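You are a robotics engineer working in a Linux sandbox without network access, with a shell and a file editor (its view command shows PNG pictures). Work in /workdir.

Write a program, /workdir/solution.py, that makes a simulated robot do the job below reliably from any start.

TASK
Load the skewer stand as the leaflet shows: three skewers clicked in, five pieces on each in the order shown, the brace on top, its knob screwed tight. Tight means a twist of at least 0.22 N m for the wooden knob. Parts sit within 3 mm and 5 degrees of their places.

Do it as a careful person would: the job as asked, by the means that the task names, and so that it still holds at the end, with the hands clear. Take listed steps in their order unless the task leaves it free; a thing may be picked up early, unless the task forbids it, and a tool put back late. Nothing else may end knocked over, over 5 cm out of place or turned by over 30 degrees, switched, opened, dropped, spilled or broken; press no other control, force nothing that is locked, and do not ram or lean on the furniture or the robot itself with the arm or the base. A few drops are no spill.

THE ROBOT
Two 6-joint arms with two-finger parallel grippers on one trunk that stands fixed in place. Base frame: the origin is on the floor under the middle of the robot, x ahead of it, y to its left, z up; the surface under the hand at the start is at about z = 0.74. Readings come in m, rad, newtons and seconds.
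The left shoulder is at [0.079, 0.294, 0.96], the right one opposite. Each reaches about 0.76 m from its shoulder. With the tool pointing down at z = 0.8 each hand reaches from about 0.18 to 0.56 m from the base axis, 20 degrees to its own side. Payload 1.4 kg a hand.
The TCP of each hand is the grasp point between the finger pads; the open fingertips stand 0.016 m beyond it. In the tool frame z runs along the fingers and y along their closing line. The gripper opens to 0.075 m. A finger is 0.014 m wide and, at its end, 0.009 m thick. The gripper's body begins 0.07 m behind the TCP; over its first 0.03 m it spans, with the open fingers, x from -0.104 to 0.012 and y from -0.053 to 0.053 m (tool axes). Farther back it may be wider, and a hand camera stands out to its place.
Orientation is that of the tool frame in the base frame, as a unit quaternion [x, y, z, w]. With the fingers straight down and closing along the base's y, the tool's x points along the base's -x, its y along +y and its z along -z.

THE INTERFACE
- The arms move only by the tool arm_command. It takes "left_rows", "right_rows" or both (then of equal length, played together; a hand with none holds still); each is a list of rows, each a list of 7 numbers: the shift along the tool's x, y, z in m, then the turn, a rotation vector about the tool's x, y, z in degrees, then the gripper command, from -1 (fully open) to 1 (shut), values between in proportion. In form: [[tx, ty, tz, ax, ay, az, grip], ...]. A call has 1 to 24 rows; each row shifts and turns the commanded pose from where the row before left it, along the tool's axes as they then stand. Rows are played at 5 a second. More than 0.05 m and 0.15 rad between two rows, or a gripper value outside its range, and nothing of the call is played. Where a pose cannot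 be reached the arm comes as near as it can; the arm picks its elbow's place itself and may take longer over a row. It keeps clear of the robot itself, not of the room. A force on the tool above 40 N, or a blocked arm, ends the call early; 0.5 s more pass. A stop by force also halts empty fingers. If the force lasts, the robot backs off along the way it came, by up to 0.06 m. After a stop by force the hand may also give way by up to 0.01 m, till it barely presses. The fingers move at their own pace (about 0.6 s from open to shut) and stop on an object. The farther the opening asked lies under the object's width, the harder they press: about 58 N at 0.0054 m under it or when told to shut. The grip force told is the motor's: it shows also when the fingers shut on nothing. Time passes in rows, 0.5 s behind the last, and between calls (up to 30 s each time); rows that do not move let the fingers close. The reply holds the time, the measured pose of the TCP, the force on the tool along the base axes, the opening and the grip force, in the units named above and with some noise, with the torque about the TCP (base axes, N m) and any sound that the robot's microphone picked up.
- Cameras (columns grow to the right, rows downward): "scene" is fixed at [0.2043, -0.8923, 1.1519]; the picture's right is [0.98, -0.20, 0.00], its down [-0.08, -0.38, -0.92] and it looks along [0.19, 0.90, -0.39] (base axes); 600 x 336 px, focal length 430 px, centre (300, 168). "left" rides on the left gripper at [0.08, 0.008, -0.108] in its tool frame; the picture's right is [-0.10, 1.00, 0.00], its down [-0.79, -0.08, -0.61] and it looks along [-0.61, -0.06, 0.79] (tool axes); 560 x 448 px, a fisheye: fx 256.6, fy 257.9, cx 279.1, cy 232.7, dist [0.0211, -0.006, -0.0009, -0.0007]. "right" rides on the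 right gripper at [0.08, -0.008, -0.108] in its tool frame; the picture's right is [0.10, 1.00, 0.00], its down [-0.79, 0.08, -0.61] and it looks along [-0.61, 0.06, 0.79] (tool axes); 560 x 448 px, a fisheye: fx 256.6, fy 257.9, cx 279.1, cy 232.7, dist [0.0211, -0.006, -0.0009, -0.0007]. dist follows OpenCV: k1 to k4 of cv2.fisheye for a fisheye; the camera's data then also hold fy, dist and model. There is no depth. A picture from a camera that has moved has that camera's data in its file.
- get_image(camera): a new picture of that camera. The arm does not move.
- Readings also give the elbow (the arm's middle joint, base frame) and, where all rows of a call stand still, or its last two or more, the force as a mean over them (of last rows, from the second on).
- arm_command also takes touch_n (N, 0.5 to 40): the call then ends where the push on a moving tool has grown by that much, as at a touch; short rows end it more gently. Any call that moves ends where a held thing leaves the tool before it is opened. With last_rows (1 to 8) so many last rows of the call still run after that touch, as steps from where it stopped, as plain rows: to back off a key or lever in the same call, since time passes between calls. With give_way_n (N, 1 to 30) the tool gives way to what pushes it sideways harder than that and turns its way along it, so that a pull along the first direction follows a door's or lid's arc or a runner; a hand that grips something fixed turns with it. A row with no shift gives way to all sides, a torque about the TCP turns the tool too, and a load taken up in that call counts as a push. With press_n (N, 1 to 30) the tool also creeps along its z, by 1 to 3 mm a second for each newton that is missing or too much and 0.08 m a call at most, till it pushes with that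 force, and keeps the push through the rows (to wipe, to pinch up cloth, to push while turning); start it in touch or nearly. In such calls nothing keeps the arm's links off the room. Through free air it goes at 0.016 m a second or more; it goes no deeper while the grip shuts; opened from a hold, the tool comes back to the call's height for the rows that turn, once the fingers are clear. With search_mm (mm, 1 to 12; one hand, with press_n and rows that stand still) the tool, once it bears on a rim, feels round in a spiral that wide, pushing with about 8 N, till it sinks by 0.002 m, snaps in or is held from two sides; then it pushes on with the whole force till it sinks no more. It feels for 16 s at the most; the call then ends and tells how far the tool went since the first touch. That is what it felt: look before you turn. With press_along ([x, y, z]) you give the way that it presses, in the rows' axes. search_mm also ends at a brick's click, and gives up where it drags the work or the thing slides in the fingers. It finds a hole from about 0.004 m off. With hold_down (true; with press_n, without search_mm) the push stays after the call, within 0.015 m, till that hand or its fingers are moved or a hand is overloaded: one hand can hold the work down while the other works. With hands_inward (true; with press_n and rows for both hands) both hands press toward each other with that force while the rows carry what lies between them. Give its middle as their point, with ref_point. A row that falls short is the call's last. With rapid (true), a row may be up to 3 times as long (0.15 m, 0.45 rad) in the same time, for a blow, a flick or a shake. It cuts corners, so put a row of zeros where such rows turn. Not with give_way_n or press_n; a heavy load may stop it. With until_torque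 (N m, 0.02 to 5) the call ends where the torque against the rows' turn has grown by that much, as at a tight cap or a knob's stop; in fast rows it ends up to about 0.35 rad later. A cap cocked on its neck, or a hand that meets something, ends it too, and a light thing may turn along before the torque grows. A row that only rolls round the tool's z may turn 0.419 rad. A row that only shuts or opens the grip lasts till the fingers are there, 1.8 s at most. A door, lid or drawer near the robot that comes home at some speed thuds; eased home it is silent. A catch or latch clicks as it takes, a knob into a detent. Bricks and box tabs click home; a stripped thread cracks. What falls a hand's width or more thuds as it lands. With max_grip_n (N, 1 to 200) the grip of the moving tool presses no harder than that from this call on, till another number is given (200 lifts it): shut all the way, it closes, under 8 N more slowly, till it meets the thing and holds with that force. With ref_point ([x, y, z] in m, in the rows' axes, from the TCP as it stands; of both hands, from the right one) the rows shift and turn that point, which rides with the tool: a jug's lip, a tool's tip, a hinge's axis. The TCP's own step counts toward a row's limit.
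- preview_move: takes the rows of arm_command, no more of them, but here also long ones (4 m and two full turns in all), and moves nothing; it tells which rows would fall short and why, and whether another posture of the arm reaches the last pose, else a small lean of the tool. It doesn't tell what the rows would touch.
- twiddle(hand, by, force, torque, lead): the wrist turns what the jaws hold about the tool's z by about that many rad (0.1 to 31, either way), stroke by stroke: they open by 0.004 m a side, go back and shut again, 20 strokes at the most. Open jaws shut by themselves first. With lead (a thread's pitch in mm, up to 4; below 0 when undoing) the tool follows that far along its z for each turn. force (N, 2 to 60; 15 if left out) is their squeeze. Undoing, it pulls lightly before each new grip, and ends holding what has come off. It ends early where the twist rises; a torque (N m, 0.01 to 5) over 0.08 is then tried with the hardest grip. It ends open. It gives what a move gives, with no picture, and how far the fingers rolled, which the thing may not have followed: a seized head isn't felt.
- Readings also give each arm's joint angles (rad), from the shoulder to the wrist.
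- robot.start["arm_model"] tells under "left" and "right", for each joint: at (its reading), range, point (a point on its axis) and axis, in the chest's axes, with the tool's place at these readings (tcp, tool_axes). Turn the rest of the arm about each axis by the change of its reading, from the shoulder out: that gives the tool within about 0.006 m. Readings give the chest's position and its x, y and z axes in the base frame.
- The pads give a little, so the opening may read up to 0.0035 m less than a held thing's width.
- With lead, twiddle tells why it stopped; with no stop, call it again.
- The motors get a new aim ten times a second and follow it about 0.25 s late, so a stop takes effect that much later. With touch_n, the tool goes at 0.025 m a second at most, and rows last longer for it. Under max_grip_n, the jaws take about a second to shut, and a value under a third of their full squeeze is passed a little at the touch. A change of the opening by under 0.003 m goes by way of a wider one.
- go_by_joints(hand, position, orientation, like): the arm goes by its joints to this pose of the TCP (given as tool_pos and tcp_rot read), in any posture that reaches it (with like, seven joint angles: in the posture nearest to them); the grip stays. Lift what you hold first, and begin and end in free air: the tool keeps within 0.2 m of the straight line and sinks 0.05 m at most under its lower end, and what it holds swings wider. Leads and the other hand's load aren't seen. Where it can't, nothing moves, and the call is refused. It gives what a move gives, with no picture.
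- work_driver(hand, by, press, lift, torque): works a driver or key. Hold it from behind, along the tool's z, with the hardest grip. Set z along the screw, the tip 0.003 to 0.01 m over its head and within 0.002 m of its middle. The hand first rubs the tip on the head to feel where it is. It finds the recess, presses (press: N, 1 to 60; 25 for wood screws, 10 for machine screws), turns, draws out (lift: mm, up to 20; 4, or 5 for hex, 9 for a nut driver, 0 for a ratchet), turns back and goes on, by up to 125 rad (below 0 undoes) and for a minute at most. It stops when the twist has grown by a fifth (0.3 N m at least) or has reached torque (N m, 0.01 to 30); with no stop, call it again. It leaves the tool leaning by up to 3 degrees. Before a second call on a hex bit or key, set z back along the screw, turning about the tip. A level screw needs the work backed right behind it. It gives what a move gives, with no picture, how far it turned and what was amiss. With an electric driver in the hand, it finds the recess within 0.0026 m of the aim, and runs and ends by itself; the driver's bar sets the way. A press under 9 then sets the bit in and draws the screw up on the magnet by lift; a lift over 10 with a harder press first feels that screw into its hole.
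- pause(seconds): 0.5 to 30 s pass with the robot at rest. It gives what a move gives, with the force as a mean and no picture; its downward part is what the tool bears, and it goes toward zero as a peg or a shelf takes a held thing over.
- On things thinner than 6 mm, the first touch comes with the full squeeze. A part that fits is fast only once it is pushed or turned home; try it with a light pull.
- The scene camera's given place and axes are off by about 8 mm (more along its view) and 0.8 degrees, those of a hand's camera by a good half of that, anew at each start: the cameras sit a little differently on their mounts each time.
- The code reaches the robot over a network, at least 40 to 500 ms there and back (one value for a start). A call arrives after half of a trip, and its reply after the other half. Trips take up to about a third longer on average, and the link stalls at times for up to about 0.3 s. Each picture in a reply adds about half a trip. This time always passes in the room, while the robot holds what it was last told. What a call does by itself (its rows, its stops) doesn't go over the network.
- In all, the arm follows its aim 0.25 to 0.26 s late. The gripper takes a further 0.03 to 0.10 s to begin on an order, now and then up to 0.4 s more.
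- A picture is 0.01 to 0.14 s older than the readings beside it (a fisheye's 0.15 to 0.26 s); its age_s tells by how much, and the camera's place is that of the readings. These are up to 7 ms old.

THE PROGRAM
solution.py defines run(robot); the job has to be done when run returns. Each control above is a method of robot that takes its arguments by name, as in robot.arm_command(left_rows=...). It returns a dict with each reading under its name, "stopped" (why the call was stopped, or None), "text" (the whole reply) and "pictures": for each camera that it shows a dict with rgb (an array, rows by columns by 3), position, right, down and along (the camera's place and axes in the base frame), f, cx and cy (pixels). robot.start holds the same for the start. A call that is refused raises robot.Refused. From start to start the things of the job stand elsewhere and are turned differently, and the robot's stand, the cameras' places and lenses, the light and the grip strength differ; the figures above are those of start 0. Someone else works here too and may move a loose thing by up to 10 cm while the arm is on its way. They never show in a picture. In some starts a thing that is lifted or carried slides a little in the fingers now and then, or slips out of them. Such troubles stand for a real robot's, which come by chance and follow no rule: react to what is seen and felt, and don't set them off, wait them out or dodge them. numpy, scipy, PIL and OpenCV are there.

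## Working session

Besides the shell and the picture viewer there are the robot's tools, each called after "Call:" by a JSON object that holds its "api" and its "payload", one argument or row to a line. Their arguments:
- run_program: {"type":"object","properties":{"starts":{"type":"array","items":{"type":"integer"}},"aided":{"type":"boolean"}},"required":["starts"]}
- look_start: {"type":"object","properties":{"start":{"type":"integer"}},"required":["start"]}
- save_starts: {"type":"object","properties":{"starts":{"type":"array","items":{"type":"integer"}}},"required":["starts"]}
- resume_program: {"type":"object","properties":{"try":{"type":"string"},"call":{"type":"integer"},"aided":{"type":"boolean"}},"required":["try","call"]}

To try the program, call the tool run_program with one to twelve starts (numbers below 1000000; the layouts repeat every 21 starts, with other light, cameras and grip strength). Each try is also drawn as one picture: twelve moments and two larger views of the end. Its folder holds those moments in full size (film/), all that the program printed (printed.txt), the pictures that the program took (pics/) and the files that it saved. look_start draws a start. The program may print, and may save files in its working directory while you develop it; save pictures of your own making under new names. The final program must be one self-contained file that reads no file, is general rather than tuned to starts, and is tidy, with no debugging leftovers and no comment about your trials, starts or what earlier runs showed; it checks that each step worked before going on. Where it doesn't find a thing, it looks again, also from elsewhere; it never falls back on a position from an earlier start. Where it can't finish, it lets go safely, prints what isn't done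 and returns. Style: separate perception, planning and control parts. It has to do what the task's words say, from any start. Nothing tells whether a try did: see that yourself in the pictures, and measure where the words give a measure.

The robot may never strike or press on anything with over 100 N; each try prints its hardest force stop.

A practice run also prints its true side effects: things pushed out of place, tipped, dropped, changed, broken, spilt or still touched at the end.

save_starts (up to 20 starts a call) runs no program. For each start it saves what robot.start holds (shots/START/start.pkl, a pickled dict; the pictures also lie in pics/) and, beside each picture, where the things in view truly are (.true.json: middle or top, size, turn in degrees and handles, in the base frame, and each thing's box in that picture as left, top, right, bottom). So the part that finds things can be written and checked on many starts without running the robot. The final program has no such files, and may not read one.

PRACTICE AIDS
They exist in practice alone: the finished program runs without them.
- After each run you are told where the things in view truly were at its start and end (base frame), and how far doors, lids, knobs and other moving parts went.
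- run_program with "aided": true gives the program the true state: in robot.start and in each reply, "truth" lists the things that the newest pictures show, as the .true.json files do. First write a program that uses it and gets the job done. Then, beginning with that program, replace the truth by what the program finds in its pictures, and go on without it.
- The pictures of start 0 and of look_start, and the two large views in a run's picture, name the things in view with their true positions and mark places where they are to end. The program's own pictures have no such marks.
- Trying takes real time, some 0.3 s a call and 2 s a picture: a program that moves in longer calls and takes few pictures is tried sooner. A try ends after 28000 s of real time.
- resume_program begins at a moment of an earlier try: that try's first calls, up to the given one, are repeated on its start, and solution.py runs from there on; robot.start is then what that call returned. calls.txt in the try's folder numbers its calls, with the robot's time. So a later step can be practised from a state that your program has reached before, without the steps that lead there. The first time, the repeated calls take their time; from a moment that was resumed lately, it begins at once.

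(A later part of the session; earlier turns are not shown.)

```bash
cd /workdir/dev; cat m4_things.py
```

```text
# ======================================================================================
# Perception: the things on the table
# ======================================================================================

TABLE = 0.74
BOARD = 10 * MM

SOCKETS = 64 * MM * heading(np.array([180, 60, -60]) * DEG)
SOCKET_TOP = 26.5 * MM
COLLAR_TOP = 30.5 * MM
SKEWER_LENGTH = 147 * MM
SHOULDER_TOP = 155.5 * MM
BRACE_TOP = 169.5 * MM
STUD_TOP = 182 * MM
TRAY = 5 * MM
RIM_PARTS = [Part("dark", lathe((107.8, 18.4), (99, 0), corners=120), 17.4 * MM)]
SOCKET_PARTS = [Part("brass", lathe((10.8, 5), (10.8, 26.4)) + at, 12 * MM) for at in SOCKETS]
POST_PARTS = [Part(None, lathe((4.9, 20), (4.9, 154.5)), 30 * MM), Part(None, lathe((10.1, 154.5), (10.1, 155.4))),
              Part(None, lathe((3.65, 155.4), (3.65, 181.9)))]
SHAFT = lathe((2.95, 0), (2.95, 136.6), (0.4, 146.8), corners=16)
PEG = Pose([-0.045, 0, 0.026])
HOLDER = Pose([0.1025, 0, 0.02])
HOLDER_SIZE = (34, 164)
TABLE_SIZE = (620, 1200)
BOARD_SIZES = {"white": (319.6, 209.7), "wood": (269.5, 189.7)}


def on_table(xy, yaw=0.0, height=0.0):
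    return Pose([xy[0], xy[1], TABLE + height], about(2, yaw))


def board_parts(name):
    return [Part(name, slab(*BOARD_SIZES[name], 12, (0, 0), (0, 10)), 9 * MM)]


def spins(period):
    """Turns about a thing's axis that leave it looking the same; a period of 0 stands for a round thing."""
    return Pose(np.zeros(3), about(2, np.arange(0, 2 * np.pi - 0.01, period or 15 * DEG)))


class Kind:
    """A sort of loose thing, in its own frame with z along its axis.

    parts give its outline and holes what shows besides from close by, pucks (x, y, z, radius, half height)
    enclose it, width is what the jaws span, tips the heights at which the fingertips may end, symmetry the turn
    after which it looks the same (0 if round), and skin the ranges of hue and chroma by which it is known.
    It can be gripped alike in each of the attitudes in sides, at the cost in skews.
    """

    def __init__(self, name, parts, pucks, width, tips, symmetry=0, skin=None, holes=()):
        self.name, self.parts, self.holes, self.symmetry, self.skin = name, parts, list(holes), symmetry * DEG, skin
        self.pucks, self.width, self.tips = np.array(pucks, float) * MM, width * MM, np.array(tips) * MM
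        self.body = np.vstack([part.body for part in parts])
        self.height = np.ptp(self.body[:, 2])
        self.foot = (self.pucks[:, 2] - self.pucks[:, 4]).min() * UP
        self.opening = self.width + 14 * MM
        self.twins = self.sides = spins(self.symmetry)
        self.skews = 0.0

    def matches(self, view, pixels):
        """Whether the patch that the pixels span has this kind's skin."""
        hue, chroma = view.skin(pixels)
        return self.skin[0] < hue < self.skin[1] and self.skin[2] < chroma < self.skin[3]

    def close_up(self, view, pose):
        """The parts that show from close by."""
        return self.parts + self.holes

    def like(self, pose, other):
        """Of the poses in which the thing looks the same as in pose, the one turned most like other."""
        twins = pose @ self.twins
        twin = twins[np.sum(twins.R * other.R, (1, 2)).argmax()]
        return twin if self.symmetry else Pose(twin.p, turn_onto(other.axis, twin.axis) @ other.R)


class Piece(Kind):
    """A piece of food: round or square with rounded edges, a hole along its axis, and alike at both ends."""

    def __init__(self, name, material, width, height, corner, edge, skin):
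        rounding = [(edge, -height / 2), (0.3 * edge, 0.3 * edge - height / 2), (0, edge - height / 2)]
        body = slab(width, width, corner, *rounding, *[(inset, -z) for inset, z in rounding])
        super().__init__(name, [Part(material, body)], [(0, 0, 0, norm(body[:, :2]).max() / MM, height / 2)], width,
                         [z - height / 2 for z in (12, 8, 3.5) if height - z > 11], 90 * (corner < width / 2), skin)
        self.twins, self.sides = (Pose(np.zeros(3), np.vstack([R, about(0, np.pi) @ R])) for R in (self.twins.R, spins(0).R))
        spans = np.ptp(self.sides.inverse().points(body)[..., 1], axis=-1)
        self.skews = 3 * ramp(spans - self.width, 0.5 * MM, 6.5 * MM)
        self.opening = max(self.opening, spans.max() + 10 * MM)

    def close_up(self, view, pose):
        facing = unit(view.pose.p - pose.p) @ pose.axis
        hole = Part(None, lathe((4.5, np.sign(facing) * self.height / 2 / MM)))
        return self.parts + [hole] * int(abs(facing) > 0.3)


PIECES = [Piece("onion", "onion", 34.7, 18, 17.35, 1.3, (-48, -15, 0.2, 1.5)),
          Piece("pork", "meat", 30.5, 27, 7.8, 2.0, (8, 28, 0.2, 0.44)),
          Piece("pickle", "pickle", 29.0, 19, 14.5, 1.4, (86, 115, 0.45, 1.5)),
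          Piece("sausage", "meat", 30.8, 23, 15.4, 1.2, (10, 30, 0.44, 1.2)),
          Piece("pineapple", "pineapple", 30.7, 20, 6.4, 2.2, (72, 85, 0.55, 1.5))]
SKEWER = Kind("skewer", [Part("steel", lathe((10.3, -0.6))), Part(None, SHAFT, 8 * MM)],
              [(0, 0, -2, 9.5, 2), (0, 0, -12, 5, 5)] + [(0, 0, z, 3, 10) for z in range(17, 138, 20)], 5.8, (90, 100))
BRACE_ARM = slab(44, 12.7, 0.1, (0, 5.1)) + [0.035, 0, 0]
BRACE = Kind("brace", [Part("steel", lathe((15.1, 14.2)))]
             + [Part("steel", BRACE_ARM @ about(2, bearing(at)).T) for at in SOCKETS]
             + [Part("steel", lathe((10.25, 5.9)) + at) for at in SOCKETS],
             [(0, 0, 7, 15, 7)] + [(*at[:2] * f / MM, 3, 9.8, 3) for at in SOCKETS for f in (0.4, 0.7, 1)],
             29, (6.5,), 120,
             holes=[Part(None, lathe((4.7, 14.21)))] + [Part(None, lathe((4.3, 5.91)) + at) for at in SOCKETS])
KNOB = Kind("knob", [Part("knob", lathe((10.4, -12.3), (17.6, -6.4), (17.6, 4.3), (16.2, 6.4))),
                     Part(None, lathe((10.4, -27), (10.4, -12.3)))],
            [(0, 0, -1, 17.6, 7.4), (0, 0, -17.5, 10.4, 9.5)], 35, (-6,), 0, (32, 44, 0.4, 0.9))
STUD = Kind("stud", POST_PARTS[2:], [(0, 0, 169, 3.65, 13)], 7.3, (159, 171.5))
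WANTED = {SKEWER: 3, **{kind: 3 for kind in PIECES}, BRACE: 1, KNOB: 1}


class Thing:
    def __init__(self, kind, pose):
        self.kind, self.pose = kind, pose


class Load(Thing):
    """A thing in the jaws: its pose in the tool frame, that pose as it was taken, and whether it has bumped since."""

    def __init__(self, kind, pose, bumped=False):
        super().__init__(kind, pose)
        self.taken, self.bumped = pose, bumped

    @property
    def askew(self):
        """Whether its axis has slid out past the fingertips or, for the knob, whose tilt shows poorly, has pivoted."""
        pivoted = self.kind is KNOB and angle_between(self.pose.axis, self.taken.axis) > 10 * DEG
        return pivoted or self.pose.point(self.pose.inverse().point(ANCHOR) * UP)[0] > 6.5 * MM


def guess_stand(view):
    """A rough pose of the stand, from brass sockets on a dark tray."""
    spots = []
    for blob in view.blobs("brass"):
        spot = view.on_level(blob.mean(0), TABLE + 0.018)
        around = spot + 0.03 * heading(np.arange(12) * np.pi / 6)
        if 0.2 < spot[0] < 0.7 and abs(spot[1]) < 0.45 and view.at("dark", around).mean() > 0.6:
            spots.append(spot)
    disc = lathe((35, 18), (90, 18), corners=18)
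    best, least = None, 0.75
    for a, b in itertools.permutations(spots, 2):
        if abs(norm(b - a) - norm(SOCKETS[1] - SOCKETS[0])) < 0.025:
            yaw = bearing(b - a) - bearing(SOCKETS[1] - SOCKETS[0])
            middle = (a + b) / 2 - about(2, yaw) @ (SOCKETS[0] + SOCKETS[1]) / 2
            pose = on_table(middle, wrap(yaw, 120 * DEG))
            points = pose.points(disc)
            score = view.at("dark", points)[view.sees(points)].sum() / max(view.sees(points).sum(), 20)
            if score > least:
                best, least = pose, score
    return best


def fit_from_afar(view, parts, pose, doubt, reaches):
    """A fixed thing in a picture whose own pose is uncertain by doubt (shift, turn)."""
    relative = view.pose.inverse() @ pose
    return Fit([view], parts, lambda x: view.pose.nudged(-x) @ relative, np.repeat(doubt, 3), reaches)


def plan_view(views, material, height, step):
    """A map of the table: grid points at a height, and how much they look like the material."""
    flat = np.mgrid[0.13:0.88:step, -0.70:0.66:step].transpose(1, 2, 0)
    grid = np.dstack([flat, np.full(flat.shape[:2], TABLE + height)])
    total, weights = 0.0, 1e-9
    for view in views:
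        uv, sight = view.project(grid), grid - view.pose.p
        weight = (sample(view.free, uv) > 0.99) * (sight[..., 2] / norm(sight) ** 2) ** 4
        total, weights = total + sample(view.colour(material), uv) * weight, weights + weight
    return grid, (total / weights).astype(np.float32)


def best_match(grid, plan, pattern, radius, yaws):
    """Where a pattern (a function of x and y: 1 on the material, -1 off it) suits a map best, and how well."""
    step = grid[1, 0, 0] - grid[0, 0, 0]
    count = int(radius / step)
    offsets = np.mgrid[-count:count + 1, -count:count + 1].transpose(1, 2, 0) * step
    best = (-np.inf, None)
    for yaw in yaws:
        wanted = pattern(*np.moveaxis(offsets @ about(2, yaw)[:2, :2], 2, 0))
        kernel = (wanted > 0) / np.sum(wanted > 0) - (wanted < 0) / np.sum(wanted < 0)
        score = cv2.filter2D(plan, -1, kernel.astype(np.float32), borderType=cv2.BORDER_CONSTANT)
        at = np.unravel_index(score.argmax(), score.shape)
        if score[at] > best[0]:
            best = (score[at], Pose(grid[at], about(2, yaw)))
    return best


def find_rectangle(views, material, height, size, step, yaws):
    """How well a rectangle of the material (size in mm) shows at a height, and its pose."""
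    half = np.array(size) * MM / 2

    def pattern(x, y):
        outside = np.maximum(abs(x) - half[0], abs(y) - half[1])
        return -np.sign(outside) * (abs(outside) < 0.03)

    return best_match(*plan_view(views, material, height, step), pattern, norm(half + 0.03), yaws)


def outside_of(pose, size, at):
    """How far points lie outside a rectangle (size in mm), seen from above."""
    return (abs(((at - pose.p) @ pose.R)[..., :2]) - np.array(size) * MM / 2).max(-1)


def find_board(views, name):
    score, pose = find_rectangle(views, name, BOARD, BOARD_SIZES[name], 0.004, np.arange(-90, 90, 3) * DEG)
    fit = fit_pose(views, board_parts(name), pose.shifted(-BOARD * UP), (0.01, 1e-5, 1e-5, 3 * DEG), (8, 4))
    return fit.pose if score > 0.4 else None


def find_leaflet(views, stand):
    """The middle of the leaflet's foot, the edge of the paper beyond the stand."""
    grid, plan = plan_view(views, "white", 0.0, 0.004)
    ahead = grid - stand.p
    plan *= (abs(ahead[..., 0] - 0.24) < 0.14) & (abs(ahead[..., 1]) < 0.4)
    return best_match(grid, plan, lambda x, y: np.sign(x) * (abs(x) < 0.016) * (abs(y) < 0.21), 0.22,
                      np.arange(-30, 31, 2) * DEG)[1]


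def find_brace(views, table):
    def pattern(x, y):
        along, across = (np.stack([x, y], -1) @ axes[:, :2].T / 0.064 for axes in (SOCKETS, np.cross(UP, SOCKETS)))
        outside = np.hypot(along - np.clip(along, 0, 0.066), across).min(-1) - 0.006
        return (outside < 0) * 1.0 - ((outside > 0.006) & (outside < 0.02))

    plans = [plan_view(views, "steel", height, 0.003) for height in (0.011, 0.031)]
    guesses = [best_match(grid, plan * (outside_of(table, TABLE_SIZE, grid) < 0), pattern, 0.095, np.arange(0, 120, 5) * DEG)[1]
               for grid, plan in plans]
    fit = max((fit_pose(views, BRACE.parts, guess.shifted(-0.005 * UP), (0.005, 0.006, 6 * DEG, 5 * DEG), (7, 4, 3, 2))
               for guess in guesses), key=lambda fit: fit.support)
    return [Thing(BRACE, fit.pose)] if fit.agreement > 0.45 else []


def find_skewers(views, board):
    """The skewers that stand in the holder on the wooden board."""
    fits = [fit_pose(views, SKEWER.parts[:1], board @ HOLDER @ Pose([0, y, 0.0145]), (0.003, 1e-5, 1e-5, 1e-5), (4, 2))
            for y in (0.055, 0.0, -0.055)]
    return [Thing(SKEWER, fit.pose) for fit in fits if fit.agreement > 0.15]


def spot(view, kinds):
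    """(kind, middle) for each patch that has the colour and about the size of a thing on the table."""
    spots = []
    for kind in kinds:
        for blob in view.blobs(kind.name, 30):
            at = view.on_level(blob.mean(0), TABLE + (0.022 if kind is KNOB else BOARD / 2 + kind.height / 2))
            if kind.matches(view, blob) and 0.15 < at[0] < 0.9 and abs(at[1]) < 0.7:
                rim = silhouette(view, Pose(at), kind.parts[0].body)[1]
                size = len(blob) / cv2.contourArea(rim.astype(np.float32))
                if (0.25 if kind is KNOB else 0.5) < size < 1.5 and sample(view.free, rim).mean() > 0.85:
                    spots.append((kind, at))
    return spots


def gather(views, kinds, stand):
    """(kind, middle, views that show it) for each thing spotted, the best attested first."""
    groups = []
    for view in views:
        for kind, at in spot(view, kinds):
            if norm(stand.points(SOCKETS)[:, :2] - at[:2]).min() < 0.022:
                continue
            sight = at - view.pose.p
            entry = (at, (sight[2] / norm(sight) ** 2) ** 4, view)
            group = next((g for k, g in groups if k is kind and norm(g[0][0] - at) < 0.024), None)
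            if group is None:
                groups.append((kind, [entry]))
            else:
                group.append(entry)
                group.sort(key=lambda e: -e[1])
    groups.sort(key=lambda item: -sum(e[1] ** 0.25 for e in item[1]))
    return [(kind, np.average([e[0] for e in group], 0, [e[1] for e in group]), [e[2] for e in group])
            for kind, group in groups]


def hole_evidence(views, kind, pose):
    """How clearly a dark hole shows where a piece at pose would have one, from 0 to 1."""
    if kind not in PIECES:
        return 0.7
    evidence, weights = 0.0, 0.1
    for view in views:
        facing = unit(view.pose.p - pose.p) @ pose.axis
        z = np.sign(facing) * kind.height / 2 / MM
        hole, flesh = (view.at("shade", pose.points(lathe((r, z), corners=10))).mean() for r in (1.5, 8))
        weight = max(abs(facing) - 0.25, 0)
        evidence, weights = evidence + weight * np.clip((hole - flesh) / 0.4, 0, 1), weights + weight
    return evidence / weights


def fit_resting(views, kind, at, R, level, tilt_spread, reaches=(5, 3, 2)):
    """Fits a thing whose lowest point rests at level, starting from the attitude R."""
    def place(x):
        turned = turn(x[3:]) @ R
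        return Pose([at[0] + x[0], at[1] + x[1], level + x[2] - (kind.body @ turned[2]).min()], turned)

    spread = [0.008, 0.008, 1.2 * MM, tilt_spread, tilt_spread, 25 * DEG]
    return Fit(views, kind.parts, place, spread, reaches)


def resting_poses(views, kind, at, levels, by_edge):
    """How a piece or the knob near at may lie: (score, pose) for flat, leaning and on its side, the best first."""
    def best(attitudes, levels, tilt_spread, penalty):
< truncated lines 304-418 >
... how far it may have shifted (mm) and turned (degrees) in frame."""
    spread = np.array(spread) * np.repeat([MM, DEG], 3)
    return track(view, kind.close_up(view, pose), pose, frame or Pose(pose.p), spread, kind in PIECES)


def fit_in_hand(view, load):
    """How a thing sits in the jaws: mostly as it was taken, but it may have slid down or pivoted."""
    tool, pose = view.tool, view.tool @ load.taken
    across = unit(np.cross(tool.R[:, 1], pose.axis))
    grip = Pose(tool.point(ANCHOR), np.transpose([across, np.cross(pose.axis, across), pose.axis]))

    def best(starts, spread):
        fits = [refit(view, load.kind, grip @ Pose(-drop * MM * UP, about(1, pivot * DEG) @ about(2, twist * DEG))
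                      @ grip.inverse() @ pose, spread, grip) for pivot, drop, twist in starts]
        return max(fits, key=lambda fit: fit.agreement)

    if load.kind is SKEWER:
        fit = best([(0, 0, 0)], (1.2, 1, 1.5, 2, 3, 1) if load.bumped else (1.2, 1, 5, 2, 0.7, 1))
    else:
        fit = best([(0, 0, twist) for twist in ((0, -11, 11, -22, 22) if load.kind is BRACE else (0,))], (1.8, 1.5, 3, 3, 4, 6))
    if fit.agreement < 0.62:
        slid = best([(0, 8, 0), (0, 16, 0), (-12, 0, 0), (12, 0, 0), (-26, 0, 0), (26, 0, 0)], (3, 1.5, 5, 3, 8, 10))
        fit = slid if slid.agreement > fit.agreement + 0.1 else fit
    return fit


class Scene:
    """What is known of the table: the fixed things, the loose ones, what the stand carries and the grasps tried so far."""

    def __init__(self, views, stand, boards):
        self.stand, self.boards = stand, boards
        self.table = find_rectangle(views, "table", 0.0, TABLE_SIZE, 0.006, np.arange(-10, 11) * DEG)[1]
        self.leaflet = find_leaflet(views, stand)
        self.loose, self.fitted, self.tried = [], [], []
        self.take_stock(views)

    def with_stand_at(self, pose):
        """The scene once the stand, with whatever lies in its tray, has been carried to pose."""
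        scene, carry = copy.copy(self), pose @ self.stand.inverse()
        scene.stand = pose
        scene.loose = [Thing(thing.kind, carry @ thing.pose) if self.in_tray(thing.pose.p) else thing for thing in self.loose]
        return scene

    def in_tray(self, at):
        return norm((at - self.stand.p)[:2]) < 0.1

    def of_kind(self, kind):
        return [thing for thing in self.loose if thing.kind is kind]

    def lacking(self, kind):
        """How many things of a kind are yet to go on the stand."""
        return WANTED[kind] - sum(thing.kind is kind for thing in self.fitted)

    @property
    def next_kind(self):
        return next((kind for kind in WANTED if self.lacking(kind)), None)

    def seats(self, kind):
        """Where on the stand, in its frame, the things of a kind that are lacking belong."""
        if kind in (BRACE, KNOB):
            return [(SHOULDER_TOP if kind is BRACE else BRACE_TOP) * UP - kind.foot]
        return [at + self.stack_top(socket) * UP - kind.foot * (kind in PIECES) for socket, at in enumerate(SOCKETS)
                if all(thing.kind is not kind for thing in self.on_socket(socket))]

    def on_socket(self, socket):
        """The skewer and the pieces on a socket, from the bottom up."""
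        return [thing for thing in self.fitted if norm(thing.pose.p[:2] - SOCKETS[socket, :2]) < 0.01]

    def stack_top(self, socket):
        return COLLAR_TOP + sum(thing.kind.height for thing in self.on_socket(socket)[1:])

    def brace_on_peg(self):
        return any(norm(thing.pose.p - (self.boards["wood"] @ PEG).p) < 0.015 for thing in self.of_kind(BRACE))

    def over_edge(self, at, names=tuple(BOARD_SIZES)):
        """How far a point lies outside the nearest board, seen from above."""
        return min(outside_of(self.boards[name], BOARD_SIZES[name], at) for name in names)

    def off_table(self, at):
        return outside_of(self.table, TABLE_SIZE, at)

    def by_edge(self, at):
        """Whether a thing near at has a board's edge, the tray's rim or a socket to lean on."""
        from_rim = norm((at - self.stand.p)[:2]) - 0.104
        return min(abs(self.over_edge(at)), abs(from_rim), norm((at - self.stand.points(SOCKETS))[:, :2]).min() - 0.01) < 0.022

    def levels(self, at):
        """The heights of the surfaces on which a thing near at may rest, the lowest first."""
        if self.in_tray(at):
            return [TABLE + TRAY]
        return [TABLE] * int(self.over_edge(at) > -0.012) + [TABLE + BOARD] * int(self.over_edge(at) < 0.008)

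    def settled(self, pose):
        """The pose with a slight tilt taken out: what doesn't lean clearly, or has no edge to lean on, lies flat."""
        upright, limit = np.sign(pose.axis[2]) * UP, (9 if self.by_edge(pose.p) else 16) * DEG
        flat = Pose(pose.p, turn_onto(pose.axis, upright) @ pose.R)
        return flat if angle_between(pose.axis, upright) < limit else pose

    def grounded(self, view, kind, pose):
        """The pose, slid along the line of sight (which one view tells least well) toward resting on what is below."""
        bottom, sight = pose.points(kind.body)[:, 2].min(), unit(pose.p - view.pose.p)
        gap = min((bottom - level for level in self.levels(pose.p)), key=abs)
        return pose.shifted(-gap * sight[2] / (0.25 + sight[2] ** 2) * sight) if kind.skin and abs(gap) < 0.009 else pose

    def stand_parts(self):
        """The outline of the stand as it now is."""
        parts = RIM_PARTS + POST_PARTS
        for socket, at in enumerate(SOCKETS):
            count, collar = len(self.on_socket(socket)), at + COLLAR_TOP * UP
            shaft = Part(None, SHAFT + collar, self.stack_top(socket) + 6 * MM)
            bare = Part("steel", SKEWER.parts[0].body + collar)
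            parts = parts + ([SOCKET_PARTS[socket]], [shaft, bare], [shaft])[min(count, 2)]
        if not self.lacking(BRACE):
            parts = [part for part in parts if part is not POST_PARTS[2]] + [Part(None, lathe((3.65, 170), (3.65, 181.9)))]
            parts += [Part(part.material, part.body + SHOULDER_TOP * UP) for part in BRACE.parts]
        return parts

    def stand_in(self, view):
        """The stand's pose as one view has it, or None if it isn't where it was."""
        fit = fit_pose([self.past_the_stacks(view)], self.stand_parts(), self.stand,
                       (4 * MM, 3 * MM, 0.25 * DEG, 0.25 * DEG), (8, 4, 2, 2))
        print('    stand', fit.x[:3] / MM, fit.x[3:] / DEG, 'agree %.2f' % fit.agreement)  #DEV
        return fit.pose if fit.agreement > 0.35 else None

    def past_the_stacks(self, view):
        """The view without the pieces on the skewers."""
        return view.without([(self.stand @ thing.pose).points(1.1 * thing.kind.body)
                             for thing in self.fitted if thing.kind in PIECES])

    def past_the_stand(self, view):
        """The view without the stand's post, its sockets and what it carries."""
        bodies = [part.body for part in POST_PARTS + SOCKET_PARTS]
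        bodies += [thing.pose.points(1.15 * part.body) for thing in self.fitted for part in thing.kind.parts]
        return view.without([self.stand.points(body) for body in bodies])

    def past_the_others(self, view, at):
        """The view without the stand, the pieces that lie nearer than at, and a board or the holder that at lies behind."""
        sight = at - view.pose.p
        bodies = [other.pose.points(1.15 * other.kind.body) for other in self.loose
                  if other.kind.skin and norm(other.pose.p - view.pose.p) < norm(sight) - 0.01]
        ahead = at - unit(sight) * (0.015 + 0.01 / max(abs(unit(sight)[2]), 0.2))
        for name, pose in self.boards.items():
            if self.over_edge(at, [name]) > 0.012 and self.over_edge(ahead, [name]) < 0:
                near = pose.inverse().point(at)
                bodies.append(pose.points(np.clip(board_parts(name)[0].body, near - 0.06, near + 0.06)))
        holder = self.boards["wood"] @ HOLDER
        beyond, eye = holder.inverse().points([at, view.pose.p])[:, 0]
        if beyond * eye < 0 and outside_of(holder, HOLDER_SIZE, at) > 0:
            bodies.append(holder.points(slab(*HOLDER_SIZE, 1, (0, -10), (0, 11))))
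        return self.past_the_stand(view).without(bodies)

    def renew(self, views):
        """Finds everything anew, from views that cover the table."""
        self.follow_stand(views)
        masked = [self.past_the_stacks(view) for view in views]
        self.stand, boards = register(masked, Landmark(self.stand_parts(), self.stand, (0.01, 1e-5, 1e-5, DEG)))
        self.boards.update(boards)
        for view, registered in zip(views, masked):
            view.pose = registered.pose
        self.take_stock(views)

    def follow_stand(self, views):
        """Finds the stand again, wherever it has been moved to."""
        def pattern(x, y):
            return np.sign(0.105 - np.hypot(x, y)) * (np.hypot(x, y) < 0.125)

        middle = best_match(*plan_view(views, "dark", 0.012, 0.004), pattern, 0.13, [0.0])[1].p
        guesses = [on_table(middle, bearing(self.stand.R[:, 0]) + yaw * DEG) for yaw in range(-48, 61, 12)]
        fits = [fit_pose(views, self.stand_parts(), guess, (0.008, 1e-5, 1e-5, 5 * DEG), (8, 4, 2))
                for guess in [self.stand, *guesses]]
        best = max(fits, key=lambda fit: fit.support * (1 + 0.1 * (fit is fits[0])))
        print('    follow stand', (best.pose.p - self.stand.p) / MM, [round(fit.agreement, 2) for fit in fits])  #DEV
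        if best.agreement > 0.3:
            self.stand = best.pose

    def take_stock(self, views):
        """Finds all the loose things anew, and any piece that has fallen onto its skewer."""
        kind = self.next_kind
        if kind in PIECES:
            self.fitted += [Thing(kind, Pose(at)) for at in self.seats(kind)
                            if colour_share(views, kind.name, Thing(kind, self.stand @ Pose(at))) > 0.5]
        views, known = [self.past_the_stand(view) for view in views], self.loose
        self.loose = find_brace(views, self.table) if self.lacking(BRACE) else []
        if self.lacking(SKEWER):
            self.loose += find_skewers(views, self.boards["wood"])
        for kinds in (PIECES, [KNOB]):
            self.look_for(views, kinds)
        for thing in known:
            if len(self.of_kind(thing.kind)) < self.lacking(thing.kind) and self._vacant(thing.kind, thing.pose.p):
                self.loose.append(thing)

    def look_for(self, views, kinds):
        """Adds the pieces or the knob that the views show where none is known."""
        finds = []
        for kind, at, shown in gather(views, [kind for kind in kinds if self.lacking(kind)], self.stand):
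            paper = self.leaflet.inverse().point(at)
            if (paper[0] < 0.005 or abs(paper[1]) > 0.22) and self.off_table(at) < 0.005 and self._vacant(kind, at):
                shown = [self.past_the_others(view, at) for view in shown[:5]]
                score, pose = resting_poses(shown, kind, at, self.levels(at), self.by_edge(at))[0]
                finds.append((score + 0.1 * len(shown[:4]), score, Thing(kind, self.settled(pose))))
        for attested, score, thing in sorted(finds, key=lambda find: -find[0]):
            surplus = len(self.of_kind(thing.kind)) >= self.lacking(thing.kind)
            if (score > 0.9 if surplus else attested > 0.8) and self._vacant(thing.kind, thing.pose.p):
                self.loose.append(thing)
                print('    new', thing.kind.name, thing.pose.p / MM, 'tilt %.0f score %.2f %.0f' % (angle_between(thing.pose.axis, UP) / DEG, score, (attested - score) * 10))  #DEV

    def _vacant(self, kind, at):
        return all(norm((thing.pose.p - at)[:2]) > (0.032 if kind is KNOB else 0.022)
                   for thing in self.loose if thing.kind.skin or thing.kind is kind)

    def update(self, view):
        """Drops the things that a view shows to be gone, and adds those that it shows anew."""
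        for thing in [thing for thing in self.loose if thing.kind.skin and norm(thing.pose.p - view.pose.p) < 0.33]:
            if colour_share([self.past_the_others(view, thing.pose.p)], thing.kind.parts[0].material, thing) < 0.1:
                print('    gone', thing.kind.name, thing.pose.p / MM)  #DEV
                self.loose.remove(thing)
        self.look_for([self.past_the_stand(view)], PIECES + [KNOB])

    def examine(self, view, thing):
        """Refits a loose thing from close by, unless it is hidden, and drops it if it isn't there or is something else."""
        kind, view = thing.kind, self.past_the_others(view, thing.pose.p)
        if kind.skin and view.sees(thing.pose.points(kind.parts[0].body)).mean() < 0.4:
            return
        spread = (5, 5, 2, 1, 1, 1) if kind is SKEWER else (5, 5, 2, 4, 4, 5)
        starts = [thing.pose]
        if kind.skin:
            spots = [at for _, at in spot(view, [kind]) if norm(at - thing.pose.p) < 0.03]
            at = min(spots, key=lambda at: norm(at - thing.pose.p), default=thing.pose.p)
            starts += [kind.like(pose, thing.pose)
                       for _, pose in resting_poses([view], kind, at, self.levels(at), self.by_edge(at))]
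        fits = [refit(view, kind, start, spread) for start in starts]
        print('    ways', ['%.0f: %.2f' % (angle_between(fit.pose.axis, UP) / DEG, fit.agreement) for fit in fits])  #DEV

        def merit(fit):
            unpropped = 0.5 < abs(fit.pose.axis[2]) < 0.96 and not self.by_edge(fit.pose.p)
            return fit.agreement + 0.07 * (fit is fits[0]) + 0.15 * (hole_evidence([view], kind, fit.pose) - unpropped)

        fit = max(fits, key=merit)
        was = thing.pose  #DEV
        thing.pose = fit.pose if kind is BRACE else self.grounded(view, kind, self.settled(fit.pose))
        print('    examine', (thing.pose.p - was.p) / MM, 'tilt %.0f agree %.2f' % (angle_between(fit.pose.axis, UP) / DEG, fit.agreement))  #DEV
        outline = silhouette(view, fit.pose, 0.85 * kind.body)[1]
        looks = [piece for piece in PIECES if kind in PIECES and self.lacking(piece) and piece.matches(view, outline)]
        if fit.agreement < 0.3 or looks and kind not in looks:
            print('    looks', [k.name for k in looks], view.skin(outline))  #DEV
            self.loose.remove(thing)
            self.loose += [Thing(other, thing.pose) for other in looks if other is not kind]

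    def shows(self, view, thing):
        """Whether a view bears out that a thing is in its place on the stand."""
        pose = (self.stand_in(view) or self.stand) @ thing.pose
        if thing.kind.skin:
            share = colour_share([view], thing.kind.name, Thing(thing.kind, pose))
            print('    shows', share)  #DEV
            return not share < 0.2
        fit = refit(view, thing.kind, pose, (1, 1, 2, 2, 2, 2))
        print('    shows', fit.x[:3] / MM, fit.x[3:] / DEG, 'agree %.2f' % fit.agreement)  #DEV
        return fit.agreement > 0.25
```

```bash
cd /workdir/dev; sed -n 300,422p m4_things.py
```

```text
def resting_poses(views, kind, at, levels, by_edge):
    """How a piece or the knob near at may lie: (score, pose) for flat, leaning and on its side, the best first."""
    def best(attitudes, levels, tilt_spread, penalty):
        fits = [fit_resting(views, kind, start(level), R, level, tilt_spread) for R in attitudes for level in levels]
        scores = [fit.agreement + 0.3 * hole_evidence(views, kind, fit.pose) for fit in fits]
        return max(scores) - penalty, fits[np.argmax(scores)].pose

    def start(level):
        return at if len(views) > 1 else views[0].on_level(views[0].project(at), level + kind.height / 2)

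    yaws = [about(2, yaw * DEG) for yaw in ((0, 30, 60) if kind.symmetry else (0,))]
    ways = [about(2, azimuth * DEG) for azimuth in range(0, 360, 45)]
    found = [best(yaws + [about(0, np.pi)] * (kind is KNOB), levels, 0.3 * DEG, 0.0)]
    if found[0][0] < 1.08:
        leaning_ = [way @ about(1, 25 * DEG) @ way.T @ found[0][1].R for way in ways[::2]]
        lying = [way @ about(1, 70 * DEG) for way in ways] if kind is KNOB else [way @ about(1, np.pi / 2) for way in ways[:4]]
        found += [best(leaning_, levels[:1], 15 * DEG, 0.07 if by_edge else 0.2), best(lying, levels, 3 * DEG, 0.07)]
    return sorted(found, key=lambda item: -item[0])


class Landmark:
    """A fixed outline for the bundle adjustment; spread is (level shift, height, tilt, turn)."""

    def __init__(self, parts, pose, spread=(0.03, 1e-5, 1e-5, 10 * DEG)):
        self.parts, self.pose, self.spread = parts, pose, np.array(spread)[[0, 0, 1, 2, 2, 3]]


def adjust(views, landmarks, arms, reach, matches=None):
    """Bundle adjustment: the joint errors of the given arms, the views' poses and the landmarks' poses together."""
    if matches is None:
        matches = [(i, j, trace(view, mark.pose, mark.parts, reach))
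                   for i, view in enumerate(views) for j, mark in enumerate(landmarks)]
    rows = [(np.full(found.sum(), i), np.full(found.sum(), j), points[found],
             unit(np.cross(*(views[i].rays(edge[found] + k * normal[found, ::-1] * [1, -1]) for k in (0, 1))))
             @ views[i].pose.R * views[i].focal[0])
            for i, j, (points, edge, normal, found) in matches if found.sum() > max(8, 0.5 * len(found))]
    if not rows:
        return
    seen_in, part_of, points, planes = (np.concatenate(column) for column in zip(*rows))
    q, mounts = np.array([view.q for view in views]), stack([view.mount for view in views])
    read = stack([view.kin.true_pose(view.q) for view in views])
    places, freedom = stack([mark.pose for mark in landmarks]), np.array([mark.spread for mark in landmarks])
    slack = np.repeat([0.8 * MM, 0.15 * DEG], 3)
    sizes = np.cumsum([len(arms) * len(Kinematics.ERROR_SPREAD), 6 * len(views)])

    def unpack(x):
        errors, strays, moves = np.split(x, sizes)
        errors = errors.reshape(-1, len(Kinematics.ERROR_SPREAD)) * Kinematics.ERROR_SPREAD
        tools = Pose(read.p, read.R)
        for kin, error in zip(arms, errors):
            own = np.array([view.kin is kin for view in views])
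            tool = kin.true_pose(q[own], error)
            tools.p[own], tools.R[own] = tool.p, tool.R
        return errors, (tools @ mounts).nudged(strays.reshape(-1, 6) * slack), places.nudged(moves.reshape(-1, 6) * freedom)

    def misses(x):
        _, cameras, poses = unpack(x)
        relative = (cameras[:, None].inverse() @ poses[None])[seen_in, part_of]
        return np.sum(unit(relative.point(points)) * planes, 1)

    start = np.concatenate([*(kin.error / Kinematics.ERROR_SPREAD for kin in arms), np.zeros(6 * len(views + landmarks))])
    errors, cameras, poses = unpack(descend(misses, start, reach, len(points))[0])
    for kin, error in zip(arms, errors):
        kin.error = error
    for i, view in enumerate(views):
        view.pose = cameras[i]
    for j, mark in enumerate(landmarks):
        mark.pose = poses[j]


def calibrate(views):
    """Finds the arms' joint errors from the survey.

    Returns the poses of the stand and the boards, and whether the stand kept its place all through the views.
    """
    parts, guesses, matches = RIM_PARTS + SOCKET_PARTS, [], []
    for i, view in enumerate(views):
        guess = guess_stand(view)
        fit = guess and fit_from_afar(view, parts, guess, (0.02, 4 * DEG), (12, 8, 4, 2))
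        if fit and fit.agreement > 0.55:
            guesses.append(guess)
            matches.append((i, 0, trace(view, fit.pose, parts, 2)))
    arms = list(dict.fromkeys(views[i].kin for i, *_ in matches))
    if len(arms) < 2:
        return None, {}, False
    stand = Landmark(parts, on_table(np.median([guess.p for guess in guesses], 0), bearing(guesses[0].R[:, 0])))
    for reach in (60, 4):
        adjust(views, [stand], arms, reach, matches)
    pose, boards = register(views, stand, arms)
    print('    steady', [round(fit_pose([views[i]], parts, pose, (MM, MM, 1e-5, 1e-5), (2,)).agreement, 2) for i, *_ in matches])  #DEV
    return pose, boards, all(fit_pose([views[i]], parts, pose, (MM, MM, 1e-5, 1e-5), (2,)).agreement > 0.3 for i, *_ in matches)


def register(views, stand, arms=()):
    """Makes the views agree on the stand (a landmark), the boards and the pieces; returns the first two's poses."""
    boards = {name: find_board(views, name) for name in BOARD_SIZES}
    boards = {name: Landmark(board_parts(name), pose) for name, pose in boards.items() if pose}
    landmarks = [stand, *boards.values()]
    adjust(views, landmarks, arms, 6)
    for kind, at, shown in gather(views, PIECES, stand.pose)[:15]:
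        fit = max((fit_pose(shown, kind.parts, Pose(at, about(2, yaw * DEG)), (0.006, 0.005, 1e-4, 25 * DEG), (5, 3))
                   for yaw in ((0, 30, 60) if kind.symmetry else (0,))), key=lambda fit: fit.support)
        if len(shown) > 2 and fit.agreement > 0.6:
            landmarks.append(Landmark(kind.parts, fit.pose, (0.02, 3 * MM, 1e-4, 5 * DEG)))
    for reach in (3, 2):
        adjust(views, landmarks, arms, reach)
    return stand.pose, {name: board.pose for name, board in boards.items()}


def colour_share(views, material, thing):
    """How much of a thing's middle shows the material in most views; not a number where it is out of sight."""
    points = thing.pose.points(0.6 * thing.kind.parts[0].body)
    shares = [view.at(material, points[view.sees(points)]).mean() for view in views if view.sees(points).mean() > 0.7]
    return np.median(shares) if shares else np.nan


def refit(view, kind, pose, spread, frame=None):
    """A thing from close by; spread is how far it may have shifted (mm) and turned (degrees) in frame."""
    spread = np.array(spread) * np.repeat([MM, DEG], 3)
    return track(view, kind.close_up(view, pose), pose, frame or Pose(pose.p), spread, kind in PIECES)
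```

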